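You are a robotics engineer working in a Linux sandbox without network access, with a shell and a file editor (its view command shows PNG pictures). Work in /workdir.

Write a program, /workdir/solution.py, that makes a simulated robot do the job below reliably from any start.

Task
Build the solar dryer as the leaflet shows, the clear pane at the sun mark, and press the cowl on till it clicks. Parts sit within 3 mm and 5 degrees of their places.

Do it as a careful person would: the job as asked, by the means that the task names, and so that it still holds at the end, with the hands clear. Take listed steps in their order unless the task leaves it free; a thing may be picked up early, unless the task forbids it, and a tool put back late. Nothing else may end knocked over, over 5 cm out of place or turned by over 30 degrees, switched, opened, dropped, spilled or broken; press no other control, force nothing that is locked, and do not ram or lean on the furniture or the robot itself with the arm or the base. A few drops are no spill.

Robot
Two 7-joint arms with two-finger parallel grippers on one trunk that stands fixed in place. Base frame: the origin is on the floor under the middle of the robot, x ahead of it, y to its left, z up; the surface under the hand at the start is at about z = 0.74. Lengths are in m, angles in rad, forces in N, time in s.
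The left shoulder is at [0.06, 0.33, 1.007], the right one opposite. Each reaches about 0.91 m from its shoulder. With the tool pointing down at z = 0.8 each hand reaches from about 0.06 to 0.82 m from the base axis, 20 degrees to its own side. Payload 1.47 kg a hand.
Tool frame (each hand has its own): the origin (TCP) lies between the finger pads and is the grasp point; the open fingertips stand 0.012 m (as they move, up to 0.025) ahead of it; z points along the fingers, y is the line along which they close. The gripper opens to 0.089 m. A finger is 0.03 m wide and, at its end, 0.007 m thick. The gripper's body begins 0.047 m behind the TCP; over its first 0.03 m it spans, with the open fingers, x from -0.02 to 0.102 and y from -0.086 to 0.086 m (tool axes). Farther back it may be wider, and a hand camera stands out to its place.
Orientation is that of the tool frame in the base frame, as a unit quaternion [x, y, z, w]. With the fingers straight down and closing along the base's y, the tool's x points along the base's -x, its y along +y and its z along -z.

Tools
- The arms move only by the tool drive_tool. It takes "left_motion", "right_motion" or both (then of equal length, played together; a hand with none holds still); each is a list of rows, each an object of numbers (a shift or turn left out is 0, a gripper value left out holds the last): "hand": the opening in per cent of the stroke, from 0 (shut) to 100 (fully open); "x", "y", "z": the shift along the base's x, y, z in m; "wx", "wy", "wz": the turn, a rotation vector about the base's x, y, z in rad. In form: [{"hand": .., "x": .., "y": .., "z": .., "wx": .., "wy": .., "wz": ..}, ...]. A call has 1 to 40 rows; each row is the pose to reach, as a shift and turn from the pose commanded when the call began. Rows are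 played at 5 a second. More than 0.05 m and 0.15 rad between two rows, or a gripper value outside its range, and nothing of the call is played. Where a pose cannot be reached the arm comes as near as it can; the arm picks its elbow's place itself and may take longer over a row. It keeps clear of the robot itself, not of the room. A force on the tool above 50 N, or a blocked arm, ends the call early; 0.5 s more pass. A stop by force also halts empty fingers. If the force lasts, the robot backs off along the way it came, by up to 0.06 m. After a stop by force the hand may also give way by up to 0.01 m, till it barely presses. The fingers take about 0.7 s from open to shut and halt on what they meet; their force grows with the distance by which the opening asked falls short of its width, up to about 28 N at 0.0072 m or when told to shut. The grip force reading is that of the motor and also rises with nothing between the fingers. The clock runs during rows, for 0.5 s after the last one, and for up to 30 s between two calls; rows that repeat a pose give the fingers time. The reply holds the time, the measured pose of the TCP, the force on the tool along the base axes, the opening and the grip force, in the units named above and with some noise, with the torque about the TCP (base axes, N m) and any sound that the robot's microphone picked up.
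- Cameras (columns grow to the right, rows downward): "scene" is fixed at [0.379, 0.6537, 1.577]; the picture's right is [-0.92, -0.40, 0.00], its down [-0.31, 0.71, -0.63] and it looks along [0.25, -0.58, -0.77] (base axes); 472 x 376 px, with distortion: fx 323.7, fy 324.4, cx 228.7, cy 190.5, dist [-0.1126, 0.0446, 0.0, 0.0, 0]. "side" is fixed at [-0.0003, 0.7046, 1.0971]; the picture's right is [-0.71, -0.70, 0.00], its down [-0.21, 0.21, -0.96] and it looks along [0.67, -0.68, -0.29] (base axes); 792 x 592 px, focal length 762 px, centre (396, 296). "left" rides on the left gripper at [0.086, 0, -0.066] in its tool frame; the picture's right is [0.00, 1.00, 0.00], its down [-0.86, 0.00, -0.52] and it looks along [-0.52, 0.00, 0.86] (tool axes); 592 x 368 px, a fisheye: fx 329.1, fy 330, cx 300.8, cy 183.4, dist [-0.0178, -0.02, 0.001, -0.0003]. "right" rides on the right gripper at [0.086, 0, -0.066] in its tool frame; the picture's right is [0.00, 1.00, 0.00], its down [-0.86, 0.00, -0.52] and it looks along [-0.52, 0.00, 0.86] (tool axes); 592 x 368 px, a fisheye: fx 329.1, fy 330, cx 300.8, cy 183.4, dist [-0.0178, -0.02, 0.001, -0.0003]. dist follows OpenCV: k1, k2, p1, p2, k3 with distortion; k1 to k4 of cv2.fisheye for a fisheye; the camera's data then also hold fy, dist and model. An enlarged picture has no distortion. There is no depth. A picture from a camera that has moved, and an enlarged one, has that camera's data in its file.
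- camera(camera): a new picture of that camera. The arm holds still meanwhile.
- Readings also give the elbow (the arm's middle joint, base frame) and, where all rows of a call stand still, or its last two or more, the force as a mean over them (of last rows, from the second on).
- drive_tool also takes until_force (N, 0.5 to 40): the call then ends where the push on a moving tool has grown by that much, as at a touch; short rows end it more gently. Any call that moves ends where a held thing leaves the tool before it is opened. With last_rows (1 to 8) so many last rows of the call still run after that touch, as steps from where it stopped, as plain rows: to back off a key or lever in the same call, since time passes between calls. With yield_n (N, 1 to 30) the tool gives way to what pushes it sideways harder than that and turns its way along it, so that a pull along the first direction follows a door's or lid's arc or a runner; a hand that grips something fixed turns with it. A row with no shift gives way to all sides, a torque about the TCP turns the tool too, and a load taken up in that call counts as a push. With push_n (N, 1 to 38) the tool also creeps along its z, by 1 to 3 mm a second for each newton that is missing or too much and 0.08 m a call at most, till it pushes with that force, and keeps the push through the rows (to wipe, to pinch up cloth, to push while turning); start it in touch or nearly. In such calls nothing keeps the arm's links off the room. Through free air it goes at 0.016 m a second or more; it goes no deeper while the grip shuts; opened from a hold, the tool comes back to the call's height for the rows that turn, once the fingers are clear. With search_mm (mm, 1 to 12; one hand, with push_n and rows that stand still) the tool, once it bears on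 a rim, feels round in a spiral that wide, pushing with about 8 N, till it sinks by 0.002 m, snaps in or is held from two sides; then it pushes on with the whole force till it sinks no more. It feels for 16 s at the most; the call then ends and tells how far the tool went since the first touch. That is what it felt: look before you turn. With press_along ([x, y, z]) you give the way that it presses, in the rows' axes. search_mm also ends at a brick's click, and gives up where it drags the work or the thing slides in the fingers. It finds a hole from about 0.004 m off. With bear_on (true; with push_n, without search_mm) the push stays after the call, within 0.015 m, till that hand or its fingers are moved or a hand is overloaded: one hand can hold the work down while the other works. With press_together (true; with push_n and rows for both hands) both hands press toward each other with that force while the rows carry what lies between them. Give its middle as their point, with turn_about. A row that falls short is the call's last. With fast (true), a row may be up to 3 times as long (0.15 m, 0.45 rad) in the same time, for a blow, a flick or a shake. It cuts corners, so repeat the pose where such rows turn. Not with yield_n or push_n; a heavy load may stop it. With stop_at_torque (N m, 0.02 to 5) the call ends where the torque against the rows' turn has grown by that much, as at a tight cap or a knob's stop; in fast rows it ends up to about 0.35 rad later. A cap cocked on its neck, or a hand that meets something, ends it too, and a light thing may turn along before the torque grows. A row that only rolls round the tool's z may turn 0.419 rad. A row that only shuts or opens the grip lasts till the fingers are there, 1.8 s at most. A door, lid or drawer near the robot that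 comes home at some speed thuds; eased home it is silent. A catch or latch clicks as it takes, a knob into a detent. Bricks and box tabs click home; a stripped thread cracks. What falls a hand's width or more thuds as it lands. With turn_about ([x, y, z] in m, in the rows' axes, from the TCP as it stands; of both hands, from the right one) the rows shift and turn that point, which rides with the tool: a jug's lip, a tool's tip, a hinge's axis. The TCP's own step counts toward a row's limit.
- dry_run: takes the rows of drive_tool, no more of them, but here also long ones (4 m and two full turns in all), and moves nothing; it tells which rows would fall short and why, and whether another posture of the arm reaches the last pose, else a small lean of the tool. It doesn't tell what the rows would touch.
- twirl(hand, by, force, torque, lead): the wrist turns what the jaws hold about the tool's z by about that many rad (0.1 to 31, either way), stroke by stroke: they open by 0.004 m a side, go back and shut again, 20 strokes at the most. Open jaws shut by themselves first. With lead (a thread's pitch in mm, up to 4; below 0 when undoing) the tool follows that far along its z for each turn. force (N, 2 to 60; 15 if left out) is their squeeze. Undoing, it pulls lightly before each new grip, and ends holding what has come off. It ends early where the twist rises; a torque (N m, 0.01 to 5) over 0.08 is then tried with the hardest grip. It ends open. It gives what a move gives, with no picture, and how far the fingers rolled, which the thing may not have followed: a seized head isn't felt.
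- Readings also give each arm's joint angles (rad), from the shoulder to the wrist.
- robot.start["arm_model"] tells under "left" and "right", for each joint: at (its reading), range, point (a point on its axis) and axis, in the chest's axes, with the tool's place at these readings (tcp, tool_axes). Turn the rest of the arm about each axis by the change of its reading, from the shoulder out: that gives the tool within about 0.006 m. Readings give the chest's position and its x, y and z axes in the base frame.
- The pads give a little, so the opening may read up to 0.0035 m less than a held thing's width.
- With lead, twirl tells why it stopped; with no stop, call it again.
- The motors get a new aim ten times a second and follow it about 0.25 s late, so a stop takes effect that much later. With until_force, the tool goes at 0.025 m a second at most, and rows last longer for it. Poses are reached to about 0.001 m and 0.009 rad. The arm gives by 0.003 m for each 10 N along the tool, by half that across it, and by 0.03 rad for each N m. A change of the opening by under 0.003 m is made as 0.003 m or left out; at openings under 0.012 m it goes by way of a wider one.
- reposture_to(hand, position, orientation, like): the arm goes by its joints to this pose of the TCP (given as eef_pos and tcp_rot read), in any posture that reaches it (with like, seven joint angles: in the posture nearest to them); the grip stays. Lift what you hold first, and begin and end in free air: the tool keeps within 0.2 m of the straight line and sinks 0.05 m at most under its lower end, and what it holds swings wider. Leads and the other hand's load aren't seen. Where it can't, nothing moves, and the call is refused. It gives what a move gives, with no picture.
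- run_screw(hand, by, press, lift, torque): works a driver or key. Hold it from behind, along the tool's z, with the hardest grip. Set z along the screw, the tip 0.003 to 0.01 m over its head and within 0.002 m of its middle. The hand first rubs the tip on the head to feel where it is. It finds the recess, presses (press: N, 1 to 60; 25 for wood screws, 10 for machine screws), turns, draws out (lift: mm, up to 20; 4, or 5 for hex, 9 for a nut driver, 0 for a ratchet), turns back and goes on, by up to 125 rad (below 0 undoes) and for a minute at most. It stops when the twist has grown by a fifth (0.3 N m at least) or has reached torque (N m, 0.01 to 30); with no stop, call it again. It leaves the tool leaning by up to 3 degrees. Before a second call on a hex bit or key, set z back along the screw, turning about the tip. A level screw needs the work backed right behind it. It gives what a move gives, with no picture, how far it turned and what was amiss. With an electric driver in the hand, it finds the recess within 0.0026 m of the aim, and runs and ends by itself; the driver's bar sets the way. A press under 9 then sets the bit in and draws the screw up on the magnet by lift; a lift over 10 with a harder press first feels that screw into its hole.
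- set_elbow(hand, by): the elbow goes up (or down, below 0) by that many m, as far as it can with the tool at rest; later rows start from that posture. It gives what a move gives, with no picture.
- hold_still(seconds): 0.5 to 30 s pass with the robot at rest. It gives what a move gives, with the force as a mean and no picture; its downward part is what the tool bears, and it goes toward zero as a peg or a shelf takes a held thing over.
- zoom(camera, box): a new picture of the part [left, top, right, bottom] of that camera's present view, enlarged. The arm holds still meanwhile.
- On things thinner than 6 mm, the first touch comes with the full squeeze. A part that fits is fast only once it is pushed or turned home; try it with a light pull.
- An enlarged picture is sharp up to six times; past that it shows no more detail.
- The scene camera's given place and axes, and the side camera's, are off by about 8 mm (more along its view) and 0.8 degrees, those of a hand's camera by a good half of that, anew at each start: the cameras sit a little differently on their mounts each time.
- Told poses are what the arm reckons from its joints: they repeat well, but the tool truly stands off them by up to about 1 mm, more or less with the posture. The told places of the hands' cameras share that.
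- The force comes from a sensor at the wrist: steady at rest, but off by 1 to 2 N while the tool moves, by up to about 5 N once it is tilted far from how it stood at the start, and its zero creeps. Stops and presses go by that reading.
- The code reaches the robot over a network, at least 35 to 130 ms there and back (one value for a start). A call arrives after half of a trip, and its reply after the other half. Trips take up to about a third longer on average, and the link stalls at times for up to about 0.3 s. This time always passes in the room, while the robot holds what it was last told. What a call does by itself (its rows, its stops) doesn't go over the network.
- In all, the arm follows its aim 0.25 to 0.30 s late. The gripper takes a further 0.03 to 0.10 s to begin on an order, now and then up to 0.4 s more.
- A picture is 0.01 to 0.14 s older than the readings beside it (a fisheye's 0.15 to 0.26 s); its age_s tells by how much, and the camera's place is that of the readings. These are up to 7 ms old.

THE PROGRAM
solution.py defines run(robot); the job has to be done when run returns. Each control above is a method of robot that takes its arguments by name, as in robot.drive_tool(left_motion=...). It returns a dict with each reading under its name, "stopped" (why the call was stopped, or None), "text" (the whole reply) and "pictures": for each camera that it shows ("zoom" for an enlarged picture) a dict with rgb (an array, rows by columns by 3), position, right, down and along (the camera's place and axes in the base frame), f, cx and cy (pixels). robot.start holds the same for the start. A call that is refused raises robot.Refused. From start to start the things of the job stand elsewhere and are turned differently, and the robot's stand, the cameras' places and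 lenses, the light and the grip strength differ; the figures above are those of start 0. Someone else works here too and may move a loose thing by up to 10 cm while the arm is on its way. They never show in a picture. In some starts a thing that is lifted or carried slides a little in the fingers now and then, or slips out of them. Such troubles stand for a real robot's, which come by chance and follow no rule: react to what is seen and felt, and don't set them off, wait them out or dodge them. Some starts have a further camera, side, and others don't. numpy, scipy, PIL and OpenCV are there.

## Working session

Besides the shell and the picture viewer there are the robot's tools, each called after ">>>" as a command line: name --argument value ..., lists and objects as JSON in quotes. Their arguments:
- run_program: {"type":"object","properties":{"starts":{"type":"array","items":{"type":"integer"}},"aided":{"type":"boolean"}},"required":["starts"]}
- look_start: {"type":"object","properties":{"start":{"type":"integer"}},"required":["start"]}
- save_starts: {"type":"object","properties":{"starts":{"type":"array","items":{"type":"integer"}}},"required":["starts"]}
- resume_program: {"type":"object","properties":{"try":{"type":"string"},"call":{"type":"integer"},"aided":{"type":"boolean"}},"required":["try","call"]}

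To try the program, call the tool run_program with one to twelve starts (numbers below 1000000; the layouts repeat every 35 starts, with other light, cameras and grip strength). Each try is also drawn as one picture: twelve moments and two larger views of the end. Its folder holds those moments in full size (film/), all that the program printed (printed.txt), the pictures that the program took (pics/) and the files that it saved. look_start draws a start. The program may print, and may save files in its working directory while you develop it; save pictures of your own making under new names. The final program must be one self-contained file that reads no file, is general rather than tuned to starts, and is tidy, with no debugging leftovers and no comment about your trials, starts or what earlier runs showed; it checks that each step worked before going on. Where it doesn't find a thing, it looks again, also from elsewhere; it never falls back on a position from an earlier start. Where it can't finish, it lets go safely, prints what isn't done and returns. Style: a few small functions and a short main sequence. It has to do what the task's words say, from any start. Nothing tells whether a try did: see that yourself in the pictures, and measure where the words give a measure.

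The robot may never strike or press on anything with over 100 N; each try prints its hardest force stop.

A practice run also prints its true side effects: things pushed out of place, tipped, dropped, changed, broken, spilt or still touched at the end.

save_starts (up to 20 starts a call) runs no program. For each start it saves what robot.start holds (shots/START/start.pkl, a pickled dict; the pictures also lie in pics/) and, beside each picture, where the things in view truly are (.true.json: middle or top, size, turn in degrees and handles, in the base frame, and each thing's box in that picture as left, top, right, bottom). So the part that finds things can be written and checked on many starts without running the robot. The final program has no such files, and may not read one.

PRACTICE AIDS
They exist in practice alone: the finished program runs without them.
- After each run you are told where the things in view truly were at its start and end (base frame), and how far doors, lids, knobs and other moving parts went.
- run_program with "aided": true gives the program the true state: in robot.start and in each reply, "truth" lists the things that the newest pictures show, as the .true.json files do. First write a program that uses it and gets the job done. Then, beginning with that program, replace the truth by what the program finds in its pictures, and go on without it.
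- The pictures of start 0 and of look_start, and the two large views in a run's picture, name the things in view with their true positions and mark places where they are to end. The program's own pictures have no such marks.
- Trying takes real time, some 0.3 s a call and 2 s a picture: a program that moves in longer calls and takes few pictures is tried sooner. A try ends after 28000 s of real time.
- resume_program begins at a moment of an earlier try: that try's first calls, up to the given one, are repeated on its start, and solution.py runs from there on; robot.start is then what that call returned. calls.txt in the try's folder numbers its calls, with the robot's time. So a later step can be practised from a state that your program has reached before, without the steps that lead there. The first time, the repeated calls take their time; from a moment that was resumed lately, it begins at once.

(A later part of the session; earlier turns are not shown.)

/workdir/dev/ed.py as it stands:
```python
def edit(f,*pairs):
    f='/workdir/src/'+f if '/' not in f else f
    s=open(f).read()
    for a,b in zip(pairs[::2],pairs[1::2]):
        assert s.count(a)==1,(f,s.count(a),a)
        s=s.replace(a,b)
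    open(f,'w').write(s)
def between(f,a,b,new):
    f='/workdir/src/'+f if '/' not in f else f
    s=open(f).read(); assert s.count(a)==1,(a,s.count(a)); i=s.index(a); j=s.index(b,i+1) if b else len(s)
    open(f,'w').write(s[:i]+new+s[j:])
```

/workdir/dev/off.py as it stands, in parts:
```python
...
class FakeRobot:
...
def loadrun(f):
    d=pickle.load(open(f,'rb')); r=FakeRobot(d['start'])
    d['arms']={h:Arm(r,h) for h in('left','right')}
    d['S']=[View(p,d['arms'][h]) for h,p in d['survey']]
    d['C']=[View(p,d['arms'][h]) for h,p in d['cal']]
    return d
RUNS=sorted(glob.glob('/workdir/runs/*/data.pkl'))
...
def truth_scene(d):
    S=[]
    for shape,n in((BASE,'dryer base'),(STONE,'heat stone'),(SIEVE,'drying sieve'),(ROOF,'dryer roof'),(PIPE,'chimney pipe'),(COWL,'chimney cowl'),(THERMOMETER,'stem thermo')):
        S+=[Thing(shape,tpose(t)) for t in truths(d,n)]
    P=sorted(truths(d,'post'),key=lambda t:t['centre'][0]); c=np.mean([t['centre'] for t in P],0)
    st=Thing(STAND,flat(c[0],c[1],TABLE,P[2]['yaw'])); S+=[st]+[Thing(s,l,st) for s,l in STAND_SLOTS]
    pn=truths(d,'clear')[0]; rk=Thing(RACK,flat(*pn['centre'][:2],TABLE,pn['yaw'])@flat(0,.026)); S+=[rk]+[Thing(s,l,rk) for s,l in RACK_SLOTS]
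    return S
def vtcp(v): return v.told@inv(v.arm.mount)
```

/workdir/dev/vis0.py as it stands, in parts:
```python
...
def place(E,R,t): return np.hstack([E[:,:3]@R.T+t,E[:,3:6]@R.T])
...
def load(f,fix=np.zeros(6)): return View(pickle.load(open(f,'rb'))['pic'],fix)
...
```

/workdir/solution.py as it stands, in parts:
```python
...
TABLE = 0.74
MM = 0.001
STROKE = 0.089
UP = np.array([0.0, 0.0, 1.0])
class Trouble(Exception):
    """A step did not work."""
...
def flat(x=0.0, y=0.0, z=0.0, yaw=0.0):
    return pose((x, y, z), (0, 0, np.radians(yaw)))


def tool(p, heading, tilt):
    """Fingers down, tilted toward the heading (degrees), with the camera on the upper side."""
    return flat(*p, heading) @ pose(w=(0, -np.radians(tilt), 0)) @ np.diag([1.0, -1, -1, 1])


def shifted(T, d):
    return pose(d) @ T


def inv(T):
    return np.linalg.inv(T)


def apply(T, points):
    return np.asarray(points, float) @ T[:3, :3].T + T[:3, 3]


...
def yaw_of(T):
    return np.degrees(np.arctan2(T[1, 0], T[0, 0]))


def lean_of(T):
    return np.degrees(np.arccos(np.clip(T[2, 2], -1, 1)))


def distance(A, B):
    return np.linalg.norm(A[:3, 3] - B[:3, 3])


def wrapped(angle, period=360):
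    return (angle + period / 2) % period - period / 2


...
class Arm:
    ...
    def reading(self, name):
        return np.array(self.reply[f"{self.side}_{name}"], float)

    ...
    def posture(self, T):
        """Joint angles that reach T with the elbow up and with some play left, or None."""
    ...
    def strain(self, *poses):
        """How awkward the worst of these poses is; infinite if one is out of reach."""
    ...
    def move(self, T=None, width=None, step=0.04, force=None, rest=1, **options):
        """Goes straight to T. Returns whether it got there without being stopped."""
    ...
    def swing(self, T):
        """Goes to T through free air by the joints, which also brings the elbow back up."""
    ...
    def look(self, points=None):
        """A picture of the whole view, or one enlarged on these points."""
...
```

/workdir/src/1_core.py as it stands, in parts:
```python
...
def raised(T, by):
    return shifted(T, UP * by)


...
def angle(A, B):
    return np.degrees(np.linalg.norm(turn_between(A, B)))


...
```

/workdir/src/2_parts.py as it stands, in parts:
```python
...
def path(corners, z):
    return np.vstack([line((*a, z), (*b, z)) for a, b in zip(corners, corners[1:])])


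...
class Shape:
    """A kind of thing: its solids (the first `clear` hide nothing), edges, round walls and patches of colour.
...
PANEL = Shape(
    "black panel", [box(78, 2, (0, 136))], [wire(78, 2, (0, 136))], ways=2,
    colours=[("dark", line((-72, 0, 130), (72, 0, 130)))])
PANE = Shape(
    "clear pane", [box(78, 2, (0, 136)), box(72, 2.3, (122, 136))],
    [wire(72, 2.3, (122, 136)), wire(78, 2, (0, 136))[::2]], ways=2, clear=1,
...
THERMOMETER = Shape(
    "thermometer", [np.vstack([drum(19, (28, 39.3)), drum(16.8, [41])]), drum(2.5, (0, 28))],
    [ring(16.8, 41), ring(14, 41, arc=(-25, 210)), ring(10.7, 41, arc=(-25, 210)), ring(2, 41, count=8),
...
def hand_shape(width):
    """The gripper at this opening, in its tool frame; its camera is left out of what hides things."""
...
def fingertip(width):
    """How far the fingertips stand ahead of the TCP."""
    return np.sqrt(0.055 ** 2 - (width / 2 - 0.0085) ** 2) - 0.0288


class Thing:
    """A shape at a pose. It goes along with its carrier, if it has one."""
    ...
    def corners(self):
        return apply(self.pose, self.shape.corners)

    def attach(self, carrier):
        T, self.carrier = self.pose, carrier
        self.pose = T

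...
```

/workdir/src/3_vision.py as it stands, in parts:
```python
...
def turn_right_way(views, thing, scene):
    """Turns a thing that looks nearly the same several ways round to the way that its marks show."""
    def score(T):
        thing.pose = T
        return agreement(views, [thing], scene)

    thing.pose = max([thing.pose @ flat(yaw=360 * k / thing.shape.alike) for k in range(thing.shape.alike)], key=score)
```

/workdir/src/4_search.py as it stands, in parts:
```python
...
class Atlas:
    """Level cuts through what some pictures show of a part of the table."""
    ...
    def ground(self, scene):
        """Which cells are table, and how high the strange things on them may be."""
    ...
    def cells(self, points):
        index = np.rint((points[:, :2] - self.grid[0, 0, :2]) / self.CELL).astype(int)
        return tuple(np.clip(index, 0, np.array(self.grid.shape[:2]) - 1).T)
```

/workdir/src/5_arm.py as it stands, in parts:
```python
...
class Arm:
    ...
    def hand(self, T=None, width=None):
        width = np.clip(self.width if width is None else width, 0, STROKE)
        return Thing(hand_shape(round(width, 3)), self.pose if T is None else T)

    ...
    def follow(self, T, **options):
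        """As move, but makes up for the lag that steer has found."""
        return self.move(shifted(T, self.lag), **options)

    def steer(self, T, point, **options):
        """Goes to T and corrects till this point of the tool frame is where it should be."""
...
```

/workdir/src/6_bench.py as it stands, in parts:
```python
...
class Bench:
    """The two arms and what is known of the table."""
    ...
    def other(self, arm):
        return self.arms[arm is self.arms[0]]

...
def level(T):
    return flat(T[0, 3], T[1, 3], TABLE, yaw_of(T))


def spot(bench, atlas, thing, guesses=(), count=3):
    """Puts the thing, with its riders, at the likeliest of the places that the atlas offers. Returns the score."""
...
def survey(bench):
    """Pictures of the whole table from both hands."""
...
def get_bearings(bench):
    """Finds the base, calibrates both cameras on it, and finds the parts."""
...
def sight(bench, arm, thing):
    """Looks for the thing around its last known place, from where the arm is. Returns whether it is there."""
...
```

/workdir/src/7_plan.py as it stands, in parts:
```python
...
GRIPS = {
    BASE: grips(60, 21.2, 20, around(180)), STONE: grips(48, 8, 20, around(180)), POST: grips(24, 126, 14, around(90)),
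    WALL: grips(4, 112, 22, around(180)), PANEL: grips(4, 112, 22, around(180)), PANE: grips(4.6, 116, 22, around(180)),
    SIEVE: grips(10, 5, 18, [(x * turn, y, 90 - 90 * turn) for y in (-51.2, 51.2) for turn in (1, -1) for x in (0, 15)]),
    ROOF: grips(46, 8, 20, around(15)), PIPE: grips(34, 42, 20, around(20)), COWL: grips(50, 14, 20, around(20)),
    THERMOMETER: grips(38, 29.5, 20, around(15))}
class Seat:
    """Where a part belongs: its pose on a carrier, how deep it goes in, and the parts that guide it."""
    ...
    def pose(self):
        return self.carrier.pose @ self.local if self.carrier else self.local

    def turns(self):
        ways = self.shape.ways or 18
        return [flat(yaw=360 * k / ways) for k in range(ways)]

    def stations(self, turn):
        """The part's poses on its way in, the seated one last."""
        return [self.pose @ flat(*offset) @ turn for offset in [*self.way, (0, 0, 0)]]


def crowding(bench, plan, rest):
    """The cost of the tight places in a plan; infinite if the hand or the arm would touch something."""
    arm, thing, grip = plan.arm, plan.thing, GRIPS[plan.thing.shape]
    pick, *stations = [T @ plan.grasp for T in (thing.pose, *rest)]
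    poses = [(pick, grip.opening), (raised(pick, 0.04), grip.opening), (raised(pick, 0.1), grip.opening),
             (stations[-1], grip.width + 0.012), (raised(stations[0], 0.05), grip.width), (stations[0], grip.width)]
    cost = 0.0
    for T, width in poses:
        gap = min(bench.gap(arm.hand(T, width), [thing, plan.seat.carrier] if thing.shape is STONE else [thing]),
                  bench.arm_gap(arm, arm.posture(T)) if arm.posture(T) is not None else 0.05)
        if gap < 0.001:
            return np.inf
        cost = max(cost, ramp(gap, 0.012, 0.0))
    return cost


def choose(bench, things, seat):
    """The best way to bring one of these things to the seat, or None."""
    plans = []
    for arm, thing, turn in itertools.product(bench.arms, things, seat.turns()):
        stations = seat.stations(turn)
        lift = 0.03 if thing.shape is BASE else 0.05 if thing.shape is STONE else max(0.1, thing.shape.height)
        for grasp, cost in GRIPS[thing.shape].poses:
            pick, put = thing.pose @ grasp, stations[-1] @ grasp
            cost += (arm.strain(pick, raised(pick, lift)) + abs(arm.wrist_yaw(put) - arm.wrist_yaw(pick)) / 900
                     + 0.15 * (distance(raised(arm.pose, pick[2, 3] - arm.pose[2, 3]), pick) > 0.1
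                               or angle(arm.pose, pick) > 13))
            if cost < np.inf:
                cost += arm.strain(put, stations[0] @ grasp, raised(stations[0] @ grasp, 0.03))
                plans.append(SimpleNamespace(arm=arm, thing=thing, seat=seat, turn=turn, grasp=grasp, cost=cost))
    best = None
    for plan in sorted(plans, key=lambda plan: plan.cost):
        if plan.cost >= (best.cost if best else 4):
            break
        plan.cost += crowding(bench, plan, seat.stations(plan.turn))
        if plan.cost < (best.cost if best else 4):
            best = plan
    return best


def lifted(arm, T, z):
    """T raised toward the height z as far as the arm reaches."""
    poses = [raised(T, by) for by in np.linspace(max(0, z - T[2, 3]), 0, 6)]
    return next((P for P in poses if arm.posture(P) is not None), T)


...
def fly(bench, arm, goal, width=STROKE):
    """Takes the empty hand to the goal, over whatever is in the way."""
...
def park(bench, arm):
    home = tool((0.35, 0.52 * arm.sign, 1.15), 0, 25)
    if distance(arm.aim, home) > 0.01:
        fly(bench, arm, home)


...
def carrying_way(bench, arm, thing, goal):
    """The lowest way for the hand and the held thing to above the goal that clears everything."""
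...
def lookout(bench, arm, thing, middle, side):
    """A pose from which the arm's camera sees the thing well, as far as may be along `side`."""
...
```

```bash
cd /workdir && cat > src/8_steps.py <<'E'


# ---------------------------------------------------------------- taking and carrying

def find_again(bench, thing):
    """Searches the whole table for a thing that is not where it was."""
    if spot(bench, Atlas(survey(bench)), thing.root) < 0.15:
        raise Trouble(f"the {thing.shape.name} was not found")


def approach(bench, things, seat):
    """Brings a hand over one of the things and looks at it. Returns the plan for it, or None if there is none."""
    plan = choose(bench, things, seat)
    for _ in range(6):
        if plan is None:
            return None
        arm, thing, pick = plan.arm, plan.thing, plan.thing.pose @ plan.grasp
        park(bench, bench.other(arm))
        fly(bench, arm, lifted(arm, pick, max(0.98, pick[2, 3] + 0.13)))
        there = sight(bench, arm, thing)
        if not there:
            find_again(bench, thing)
        plan = choose(bench, things, seat)
        if there and plan and plan.arm is arm and plan.thing is thing:
            if distance(pick, thing.pose @ plan.grasp) < 0.03 and angle(pick, thing.pose @ plan.grasp) < 20:
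                return plan
    raise Trouble(f"the {things[0].shape.name} could not be made out")


def holds(arm, thing):
    return abs(arm.width - GRIPS[thing.shape].width + 0.0007) < 0.003


def let_go(arm, thing, carrier=None):
    thing.attach(carrier)
    arm.move(width=GRIPS[thing.shape].width + 0.012, rest=2)
    arm.move(raised(arm.aim, 0.04), step=0.01)
    arm.move(lifted(arm, arm.aim, arm.aim[2, 3] + 0.07))
    arm.move(width=STROKE, rest=2)


def take(plan):
    arm, thing = plan.arm, plan.thing
    pick = thing.pose @ plan.grasp
    arm.move(raised(pick, arm.aim[2, 3] - pick[2, 3]), width=GRIPS[thing.shape].opening, rest=2)
    there = arm.steer(raised(pick, 0.045), np.zeros(3)) and arm.follow(pick, step=0.005, force=7)
    if there or distance(arm.pose, pick) < 0.002:
        arm.move(width=0, rest=4)
    if not holds(arm, thing):
        arm.move(width=GRIPS[thing.shape].opening, rest=2)
        arm.move(raised(arm.aim, 0.08), step=0.015)
        raise Trouble(f"the {thing.shape.name} was not gripped")
    thing.carrier, thing.local = arm, inv(plan.grasp)


def carry(bench, arm, thing, goal):
    """Takes the held thing to the pose `goal`, and comes down on it by feel."""
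    goal = goal @ inv(thing.local)
    way = carrying_way(bench, arm, thing, goal)
    stops = [(raised(arm.aim, 0.02), 0.007), (way[0], 0.025), *[(T, 0.03) for T in way[12::12]], (way[-1], 0.03)]
    for T, step in stops:
        if not (arm.move(T, step=step) or holds(arm, thing) and arm.swing(T)) or not holds(arm, thing):
            raise Trouble(f"the {thing.shape.name} was not carried through")
    arm.lag = np.zeros(3)
    if arm.aim[2, 3] > goal[2, 3] + 0.04:
        arm.move(raised(goal, 0.03), step=0.025)
    if not arm.move(goal, step=0.005, force=6):
        arm.move(raised(arm.aim, 0.015))


def set_down(bench, plan):
    """Moves a thing to another place on the table."""
    arm, thing = plan.arm, plan.thing
    take(plan)
    carry(bench, arm, thing, plan.seat.stations(plan.turn)[0])
    arm.move(raised(arm.aim, -0.025), step=0.002, force=4)
    let_go(arm, thing)
    thing.pose = level(thing.pose)
    if not sight(bench, arm, thing):
        find_again(bench, thing)


def on_table(shape, T):
    return Seat("table", shape, None, T)


def free_places(bench, thing, near, turns=(0,), keep_off=()):
    """Places on the table with room for the thing and for a hand, the nearest first."""
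    grid = np.array(list(itertools.product(np.arange(0.3, 0.72, 0.025), np.arange(-0.66, 0.62, 0.025))))
    for xy in grid[np.argsort(np.linalg.norm(grid - near, axis=1))]:
        probes = [Thing(thing.shape, flat(*xy, TABLE, yaw_of(thing.pose) + turn)) for turn in turns]
        poses = [probe.pose for probe in probes if bench.table[bench.atlas.cells(probe.corners)].all()
                 and min([bench.gap(probe, [thing]), *[probe.gap(other) for other in keep_off]]) > 0.03]
        if poses:
            yield poses


def shift_aside(bench, thing, keep_off):
    for poses in itertools.islice(free_places(bench, thing, thing.pose[:2, 3], (0, 45, -45, 90), keep_off), 8):
        for T in poses:
            plan = approach(bench, [thing], on_table(thing.shape, T))
            if plan:
                return set_down(bench, plan)
    raise Trouble(f"there is no room for the {thing.shape.name}")


def bring_nearer(bench, thing, seat):
    """Sets a thing down where, and turned as, it can be taken to its seat in one go."""
    start, side = thing.pose, np.sign(thing.pose[1, 3])
    for poses in itertools.islice(free_places(bench, thing, (0.55, 0.33 * side), range(0, 360, 45)), 0, 60, 3):
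        for T in sorted(poses, key=lambda T: angle(T, seat.pose)):
            there = Thing(thing.shape, T)
            if choose(bench, [thing], on_table(thing.shape, T)) and choose(bench, [there], seat, [thing]):
                plan = approach(bench, [thing], on_table(thing.shape, T))
                if plan:
                    return set_down(bench, plan)
    raise Trouble(f"the {thing.shape.name} is out of reach")


# ---------------------------------------------------------------- the base

SITE = Shape("site", [box(110, 90, (0, 190)), box(70, (-195, -90), (45, 190))])
ROOM = {SIEVE: (0.015, 0.7), STONE: (0.02, 0.6), ROOF: (0.015, 2), PIPE: (0.045, 1), COWL: (0.04, 1),
        THERMOMETER: (0.04, 3)}


def choose_site(bench):
    """Where the base can stand with its sun mark to the robot and within both arms' reach, and what is in the way."""
    base, options = bench.base, []
    poses = [flat(x, y, TABLE, yaw) for x in np.arange(0.4, 0.611, 0.015) for y in np.arange(-0.18, 0.121, 0.015)
             for yaw in (-90, -100, -80)]
    for T in [base.pose, *poses]:
        cost = ((T[0, 3] - 0.5) / 0.09) ** 2 + ((T[1, 3] + 0.01) / 0.12) ** 2 + (wrapped(yaw_of(T) + 90) / 22) ** 2
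        options.append((cost - 0.7 * (T is base.pose), Thing(SITE, T)))
    best = (np.inf, None, [])
    for cost, site in sorted(options, key=lambda each: each[0]):
        if cost >= best[0]:
            break
        if bench.table[bench.atlas.cells(apply(site.pose, BASE.corners))].all() and bench.gap(site, bench.things) > 0.01:
            near = [t for t in bench.things if t is not base and site.gap(t) < ROOM.get(t.shape, [0.025])[0]]
            cost += sum(ROOM.get(t.shape, [0, np.inf])[1] for t in near)
            best = min(best, (cost, site, near), key=lambda each: each[0])
    if best[1] is None:
        raise Trouble("there is no room for the base")
    return best[1:]


def set_up_base(bench):
    """Turns the base's sun mark to the robot, so that the sieves can be slid in."""
    for _ in range(8):
        site, in_the_way = choose_site(bench)
        if in_the_way:
            shift_aside(bench, in_the_way[0], [site])
        elif distance(site.pose, bench.base.pose) < 0.008 and angle(site.pose, bench.base.pose) < 4:
            return
        else:
            plan = approach(bench, [bench.base], on_table(BASE, site.pose))
            if plan is None:
                break
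            set_down(bench, plan)
    raise Trouble("the base could not be set up")


# ---------------------------------------------------------------- fitting parts

def leaflet(bench):
    """The seats of all parts, in the leaflet's order."""
    base, roof = bench.base, bench.all(ROOF)[0]

    def at(x, y, z, yaw=0):
        return flat(x * MM, y * MM, z * MM, yaw)

    posts = [Seat("post", POST, base, at(x, y, 6, 90 * k), 14) for k, (x, y) in enumerate(CORNERS)]
    front_left, front_right, back_right, back_left = posts
    slide = [np.array([0, -0.148, 0.005]), UP * 0.005]
    pipe = Seat("pipe", PIPE, roof, at(0, 0, 6), 20)
    return [Seat("stone", STONE, base, at(0, 0, 20.5), 5.5), back_right, back_left, front_right, front_left,
            Seat("right runner wall", WALL, base, at(85, 0, 22, 90), 138, [front_right, back_right]),
            Seat("left runner wall", WALL, base, at(-85, 0, 22, -90), 138, [front_left, back_left]),
            Seat("black panel", PANEL, base, at(0, 65, 22), 138, [back_left, back_right]),
            Seat("lower sieve", SIEVE, base, at(0, 0, 22 + RUNNERS[0]), 0, posts, slide),
            Seat("upper sieve", SIEVE, base, at(0, 0, 22 + RUNNERS[1]), 0, posts, slide),
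            Seat("clear pane", PANE, base, at(0, -65, 22), 138, [front_left, front_right]),
            Seat("roof", ROOF, base, at(0, 0, 160), 12, posts), pipe,
            Seat("cowl", COWL, roof, at(0, 0, 65), 11, [pipe]),
            Seat("thermometer", THERMOMETER, roof, at(*DIAL_HOLE, -21.5), 27.5)]


def guided(seat):
    """The seat's pose, moved and turned as the tops of its guides stand."""
    if not seat.guides:
        return seat.pose
    top = UP * (0.154 if seat.guides[0].shape is POST else PIPE.height)
    due, real = (np.array([apply(each.pose, top)[:2] @ [1, 1j] for each in things])
                 for things in (seat.guides, [guide.part for guide in seat.guides]))
    shift = real.mean() - due.mean()
    turn = np.angle(np.vdot(due - due.mean(), real - real.mean()) + 1e-12, deg=True)
    return shifted(seat.pose @ flat(yaw=turn), (shift.real, shift.imag, 0))


def look_at_dryer(bench, arm, thing):
    """Pictures from both hands, brought into line on the dryer, which is placed as this arm sees it."""
    base, points = bench.base, np.vstack([bench.base.corners, thing.corners])
    views = [bench.look(each, points) for each in (arm, bench.other(arm))]
    base.pose = level(base.pose)
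    if fit(views, base, bench.things, (4, 4, 0, 0, 0, 2), riders=True) < 0.3:
        return None
    for view in views:
        before = base.pose
        if fit([view], base, bench.things, (2, 2, 2, 0.4, 0.4, 0.4), riders=True) < 0.45:
            base.pose = before
        elif view.arm is not arm:
            view.told, base.pose = before @ inv(base.pose) @ view.told, before
    return views


def measure(bench, plan):
    """Measures the seat, and how the part lies in the hand."""
    arm, thing, seat = plan.arm, plan.thing, plan.seat
    views = look_at_dryer(bench, arm, thing)
    if views is None:
        raise Trouble("the dryer is not where it was")
    for part in [guide.part for guide in seat.guides] + [seat.carrier] * (seat.carrier is not bench.base):
        fit(views, part, bench.things, (1, 1, 0.3, 0.4, 0.4, 0.6))
    if fit(views, thing, bench.things, (6, 1, 6, 1, 5, 1), about=arm.pose) < 0.3:
        raise Trouble(f"the {thing.shape.name} was not seen in the hand")


def probes(count, pitch):
    """Small sideways shifts, winding outward."""
    return [pitch * np.sqrt(k) * np.array([np.cos(2.4 * k), np.sin(2.4 * k), 0]) for k in range(count)]


def lower_in(plan, goal):
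    """Feels the held part into the mouth of its seat and down to the bottom. Returns whether it got there."""
    arm, thing, depth = plan.arm, plan.thing, plan.seat.depth
    foot = thing.local[:3, 3]

    def at(height, shift):
        return shifted(goal, shift + UP * height) @ inv(thing.local)

    def height():
        return thing.pose[2, 3] - goal[2, 3]

    for shift in probes(7, 0.0007):
        arm.steer(at(depth + 0.003, shift), foot, step=0.004, force=6)
        arm.follow(at(depth - 0.005, shift), step=0.001, force=4)
        if height() < depth - 0.003:
            break
        arm.move(raised(arm.aim, 0.004))
    else:
        return False
    if height() > 0.006:
        arm.follow(at(0.004, shift), step=0.005, force=9)
    arm.follow(at(-0.004, shift), step=0.001, force=6)
    return height() < 0.002 or thing.shape is COWL


def slide_in(plan, goal):
    """Slides the held sieve in over its runners and sets it down. Returns whether it got there."""
    arm, thing = plan.arm, plan.thing
    outside, inside = plan.seat.way

    def at(offset):
        return goal @ inv(plan.turn) @ flat(*offset) @ plan.turn @ inv(thing.local)

    for side in (0, 0.0012, -0.0012):
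        shift = np.array([side, 0, 0])
        arm.steer(at(outside + shift), thing.local[:3, 3], step=0.004, force=6)
        if (arm.follow(at(outside + shift + [0, 0.03, 0]), step=0.002, force=4)
                and arm.follow(at(inside + shift), step=0.005, force=5)):
            arm.follow(at(shift - UP * 0.004), step=0.001, force=3)
            return abs(thing.pose[2, 3] - goal[2, 3]) < 0.004
        arm.follow(at(outside + shift), step=0.015)
    return False


def press_cowl(bench, plan):
    """Presses on the cowl's top with the fingertips. Returns whether it clicked."""
    arm, cowl = plan.arm, plan.thing
    top = apply(cowl.pose, UP * COWL.height)
    T = min((tool(top + UP * fingertip(0), heading, 0) for heading in range(0, 360, 15)),
            key=lambda T: arm.strain(T) + angle(T, arm.pose) / 300)
    arm.move(raised(T, arm.aim[2, 3] - T[2, 3]), width=0, rest=3)
    arm.steer(raised(T, 0.008), np.zeros(3), step=0.015)
    arm.follow(raised(T, -0.03), step=0.001, force=38)
    clicked = "click" in arm.reply["text"]
    arm.move(raised(T, 0.07), step=0.015)
    arm.move(width=STROKE, rest=2)
    return clicked


def is_seated(bench, plan):
    """Whether both cameras show the part in its place."""
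    thing, seat = plan.thing, plan.seat
    views = look_at_dryer(bench, plan.arm, thing)
    if views is None or fit(views, thing, bench.things, (3, 3, 3, 1.5, 1.5, 2)) < 0.3:
        return False
    turn_right_way(views, thing, bench.things)
    crooked = min(angle(seat.pose @ turn, thing.pose) for turn in seat.turns()) if thing.shape.ways else lean_of(thing.pose)
    return distance(seat.pose, thing.pose) < 0.0025 and crooked < 4


def put_in(bench, plan):
    arm, thing, seat = plan.arm, plan.thing, plan.seat
    carry(bench, arm, thing, seat.stations(plan.turn)[0])
    middle = (thing.corners.mean(0) + bench.base.pose[:3, 3] + UP * 0.06) / 2
    post = lookout(bench, bench.other(arm), thing, middle, arm.pose[:3, 1])
    if post is not None:
        fly(bench, bench.other(arm), post)
    for _ in range(3):
        measure(bench, plan)
        if (slide_in if thing.shape is SIEVE else lower_in)(plan, guided(seat) @ plan.turn):
            return let_go(arm, thing, seat.carrier)
        arm.move(seat.stations(plan.turn)[0] @ inv(thing.local), step=0.01)
    raise Trouble(f"the {seat.name} did not go in")


def mount(bench, seat, taken):
    """Fetches the part for a seat and puts it in."""
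    things = [thing for thing in bench.all(seat.shape) if thing not in taken]
    plan = approach(bench, things, seat)
    if plan is None:
        bring_nearer(bench, things[0], seat)
        plan = approach(bench, things, seat)
    take(plan)
    put_in(bench, plan)
    seat.part = plan.thing
    if seat.shape is COWL:
        press_cowl(bench, plan)
    if not is_seated(bench, plan):
        print(f"the {seat.name} does not sit right")
    park(bench, bench.other(plan.arm))


def run(robot):
    bench = Bench(robot)
    try:
        get_bearings(bench)
        set_up_base(bench)
        seats = leaflet(bench)
        for seat in seats:
            mount(bench, seat, [each.part for each in seats])
    except Trouble as trouble:
        print(f"Not finished: {trouble}.")
    for arm in bench.arms:
        park(bench, arm)
E
python - <<'E'
import sys; sys.path.insert(0,'dev')
from ed import *
edit('7_plan.py','def crowding(bench, plan, rest):','def crowding(bench, plan, rest, ignore):',
'''        gap = min(bench.gap(arm.hand(T, width), [thing, plan.seat.carrier] if thing.shape is STONE else [thing]),
''','''        gap = min(bench.gap(arm.hand(T, width), [thing, plan.seat.carrier, *ignore]),
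''',
'def choose(bench, things, seat):','def choose(bench, things, seat, ignore=()):',
'seat.stations(plan.turn))','seat.stations(plan.turn), ignore)')
E
cat > dev/debug.py <<'E'


# ================================================================ development only
import pickle as _pk, re as _re, traceback as _tb
np.set_printoptions(precision=2, suppress=True, linewidth=200)
_S = SimpleNamespace(n=0, t=0.0, truth=None, bench=None, hook=None, rec=None)
def show(T): return ' '.join(f'{v:.1f}' for v in np.r_[T[:3, 3] * 1000, np.degrees(Rotation.from_matrix(T[:3, :3]).as_euler('xyz'))])
def log(*a): print(f'[{_S.n} {_S.t:.0f}s]', *a, flush=True)
class Recorder:
    def __init__(s, robot):
        s.robot, s.start, s.Refused = robot, robot.start, robot.Refused
        s.f = None if hasattr(robot, 'replay') else open('rec.pkl', 'wb'); s.dump(('start', {}, robot.start))
    def dump(s, item):
        if s.f is None: return
        name, kw, r = item
        if isinstance(r, dict) and name != 'start' and r.get('pictures'):
            r = dict(r, pictures={k: {a: b for a, b in p.items() if a != 'rgb'} for k, p in r['pictures'].items()})
        _pk.dump((name, kw, r), s.f); s.f.flush()
    def __getattr__(s, name):
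        def call(**kw):
            _S.n += 1
            try: r = getattr(s.robot, name)(**kw)
            except s.Refused as e:
                s.dump((name, kw, str(e))); log('REFUSED', name, str(e)[:150]); raise
            s.dump((name, kw, r)); _S.t = r['t']; _S.truth = r.get('truth')
            if r['stopped']: log('  stopped:', str(r['stopped'])[:110])
            for k in r:
                if 'sound' in k and r[k]: log('  SOUND', r[k])
            return r
        return call
def _wrap(name, before=None, after=None):
    f = globals()[name]
    def g(*a, **k):
        c = before(*a, **k) if before else None
        r = f(*a, **k)
        if after: after(r, c, *a, **k)
        return r
    globals()[name] = g
def _fit_after(r, c, views, thing, scene, spread, about=None, riders=False):
    A = c if about is None else about
    if _S.hook: _S.hook(views, thing, scene, riders, r)
    if spread != ROUGHLY: log('    fit', thing.shape.name, '+' * riders, ''.join(v.arm.side[0] for v in views), f'{r:.2f} d=', show(inv(A) @ thing.pose @ inv(c) @ A))
_wrap('fit', lambda views, thing, *a, **k: thing.pose.copy(), _fit_after)
_wrap('spot', lambda b, at, t, *a, **k: t.pose.copy(), lambda r, c, b, at, t, *a, **k: log('  spot', t.shape.name, f'{r:.2f}', show(t.pose), f'moved {distance(c, t.pose) * 1000:.0f}'))
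_wrap('calibrate', None, lambda r, c, b, arm: log('calibrate', arm.side, r, show(arm.eye_error), '| base', show(b.base.pose)))
def _plan(r, c, b, things, seat, *a):
    if not r: return log('  plan', seat.name, None)
    p, q = r.thing.pose @ r.grasp, seat.stations(r.turn)[-1] @ r.grasp
    log('  plan', seat.name, r.arm.side, f'cost {r.cost:.2f} pick', (p[:3, 3] * 1000).round(), f'hd {yaw_of(p):.0f} tilt {180 - lean_of(p):.0f} put', (q[:3, 3] * 1000).round(), f'hd {yaw_of(q):.0f}')
_wrap('choose', None, _plan)
_wrap('choose_site', None, lambda r, c, b: log('site', show(r[0].pose), [t.shape.name for t in r[1]]))
_wrap('mount', lambda b, seat, *a: log('MOUNT', seat.name))
_wrap('take', None, lambda r, c, p: log('  took, width', p.arm.width))
_wrap('lookout', None, lambda r, c, *a: log('  lookout', None if r is None else show(r)))
def _in(r, c, p, goal): log('  IN', p.seat.name, r, 'rel goal', show(inv(goal) @ p.thing.pose), 'F', p.arm.reading('contact_force'), 'calls', _S.n - c)
_wrap('lower_in', lambda *a: _S.n, _in); _wrap('slide_in', lambda *a: _S.n, _in)
_wrap('is_seated', None, lambda r, c, b, p: log('  SEATED', p.seat.name, r, show(inv(p.seat.pose @ p.turn) @ p.thing.pose)))
_wrap('press_cowl', None, lambda r, c, b, p: log('  PRESS', r))
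_wrap('carrying_way', None, lambda r, c, b, arm, t, goal: log(f'  way z {r[0][2, 3]:.3f} {r[-1][2, 3]:.3f} n {len(r)}'))
_run = run
def run(robot):
    try: _run(Recorder(robot))
    except Exception: log('EXC', _tb.format_exc()[-900:])
    log('END')
E
cat > dev/build.sh <<'E'
#!/bin/bash
cd /workdir; cat src/[1-9]_*.py > solution.py
if [ "$1" != final ]; then cat dev/debug.py >> solution.py; [ -n "$1" ] && cat "$1" >> solution.py; fi
python -c "import ast;ast.parse(open('/workdir/solution.py').read())" && python -m pyflakes solution.py 2>/dev/null; wc -l solution.py
E
chmod +x dev/build.sh; dev/build.sh
cat > dev/t3.py <<'E'
exec(open('/workdir/dev/off.py').read()); exec(open('/workdir/dev/debug.py').read())
# offline planning test on truth scenes
eyes=pickle.load(open('/workdir/dev/eyes.pkl','rb'))
def planall(b):
    for arm in b.arms:
        T=tool((0.35,0.52*arm.sign,1.15),0,25); arm.aim=T
        arm.reply=dict(arm.reply); arm.reply[arm.side+'_eef_pos']=T[:3,3]; arm.reply[arm.side+'_tcp_rot']=Rotation.from_matrix(T[:3,:3]).as_quat(); arm.reply[arm.side+'_joint angles']=arm.posture(T)
    site,near=choose_site(b)
    for t in near:
        T=next(free_places(b,t,t.pose[:2,3],(0,45,-45,90),[site]))[0]; choose(b,[t],on_table(t.shape,T)); t.pose=T
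    choose(b,[b.base],on_table(BASE,site.pose)); b.base.pose=site.pose
    seats=leaflet(b)
    for s in seats:
        things=[t for t in b.all(s.shape) if t not in [e.part for e in seats]]
        p=choose(b,things,s); t=p.thing if p else things[0]
        t.carrier=s.carrier; t.local=s.local; s.part=t
for f in RUNS[:2]:
    d=loadrun(f); t0=time.time()
    b=Bench(FakeRobot(d['start'])); b.things=truth_scene(d)
    for v in d['S']: v.hands=[Thing(hand_shape(STROKE),vtcp(v))]
    for h,a in d['arms'].items(): a.eye_error=eyes[f,h]
    b.atlas=Atlas(d['S']); b.table,b.heights=b.atlas.ground(b.things)
    planall(b); print(time.time()-t0)
E
python dev/t3.py
```

```text
1464 solution.py
[0 0s] site 520.0 -45.0 740.0 0.0 0.0 -90.0 ['sieve']
[0 0s]   plan table right cost 0.28 pick [563.  78. 775.] hd 88 tilt 18 put [493. 114. 775.] hd -2
[0 0s]   plan table right cost 0.44 pick [ 689. -138.  785.] hd -99 tilt 10 put [520. -47. 785.] hd 90
[0 0s]   plan stone None
[0 0s]   plan post left cost 0.39 pick [507. 305. 902.] hd -66 tilt 18 put [ 579. -130.  902.] hd -0
[0 0s]   plan post left cost 0.60 pick [658. 372. 902.] hd -66 tilt 18 put [585.  34. 902.] hd 90
[0 0s]   plan post left cost 0.19 pick [607. 343. 900.] hd 24 tilt 10 put [ 452. -130.  900.] hd 0
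[0 0s]   plan post left cost 0.29 pick [557. 321. 900.] hd 24 tilt 10 put [455.  43. 900.] hd -90
[0 0s]   plan right runner wall left cost 0.18 pick [680. 215. 887.] hd 11 tilt 18 put [ 514. -130.  903.] hd 0
[0 0s]   plan left runner wall left cost 0.24 pick [708.  58. 887.] hd 9 tilt 18 put [514.  40. 903.] hd 0
[0 0s]   plan black panel left cost 0.27 pick [690. 157. 887.] hd 10 tilt 18 put [585. -39. 903.] hd -90
[0 0s]   plan lower sieve right cost 0.94 pick [ 442. -320.  773.] hd 101 tilt 10 put [469. -48. 839.] hd 90
[0 0s]   plan upper sieve right cost 0.29 pick [499. 216. 773.] hd -2 tilt 10 put [469. -48. 883.] hd 90
[0 0s]   plan clear pane left cost 0.54 pick [699. 110. 891.] hd 10 tilt 18 put [455. -39. 908.] hd -90
[0 0s]   plan roof None
[0 0s]   plan pipe right cost 0.16 pick [ 621. -540.  811.] hd 48 tilt 18 put [517. -49. 977.] hd 50
[0 0s]   plan cowl right cost 0.16 pick [ 698. -339.  781.] hd 59 tilt 18 put [ 517.  -49. 1006.] hd 50
[0 0s]   plan thermometer right cost 0.64 pick [ 507. -549.  798.] hd 51 tilt 18 put [ 493. -110.  937.] hd 120
11.911388158798218
[0 0s] site 490.0 -30.0 740.0 0.0 0.0 -90.0 ['sieve']
[0 0s]   plan table left cost 0.26 pick [ 472. -175.  773.] hd 10 tilt 10 put [ 399. -266.  773.] hd -80
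[0 0s]   plan table right cost 0.29 pick [679. -62. 785.] hd 3 tilt 10 put [490. -32. 785.] hd 90
[0 0s]   plan stone left cost 0.59 pick [453. 392. 776.] hd 68 tilt 18 put [490. -25. 796.] hd -90
[0 0s]   plan post left cost 0.43 pick [653. 404. 902.] hd -88 tilt 18 put [ 549. -115.  902.] hd -0
[0 0s]   plan post left cost 0.52 pick [598. 390. 902.] hd 92 tilt 18 put [555.  61. 902.] hd -90
[0 0s]   plan post left cost 0.16 pick [702. 400. 902.] hd 2 tilt 18 put [ 419. -115.  902.] hd 0
[0 0s]   plan post left cost 0.26 pick [540. 394. 900.] hd 2 tilt 10 put [425.  58. 900.] hd -90
[0 0s]   plan right runner wall left cost 0.16 pick [652. 242. 886.] hd 4 tilt 11 put [ 487. -115.  902.] hd 0
[0 0s]   plan left runner wall left cost 0.16 pick [661.  82. 886.] hd 2 tilt 11 put [487.  55. 902.] hd 0
[0 0s]   plan black panel left cost 0.26 pick [655. 182. 886.] hd 3 tilt 10 put [555. -27. 902.] hd -90
[0 0s]   plan lower sieve left cost 0.83 pick [ 399. -266.  773.] hd -80 tilt 10 put [439. -27. 839.] hd -90
[0 0s]   plan upper sieve right cost 0.26 pick [460. 238. 773.] hd 23 tilt 10 put [439. -18. 883.] hd 90
[0 0s]   plan clear pane left cost 0.47 pick [658. 134. 890.] hd 3 tilt 10 put [425. -27. 906.] hd -90
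[0 0s]   plan roof right cost 0.15 pick [ 657. -316.  776.] hd 74 tilt 18 put [489. -35. 936.] hd 75
[0 0s]   plan pipe right cost 0.31 pick [ 845. -438.  812.] hd -2 tilt 26 put [482. -29. 978.] hd -10
[0 0s]   plan cowl right cost 0.16 pick [ 587. -515.  781.] hd 46 tilt 18 put [ 487.  -34. 1006.] hd 50
[0 0s]   plan thermometer right cost 0.37 pick [ 753. -520.  798.] hd -41 tilt 18 put [455. -91. 937.] hd 15
10.152472257614136
```

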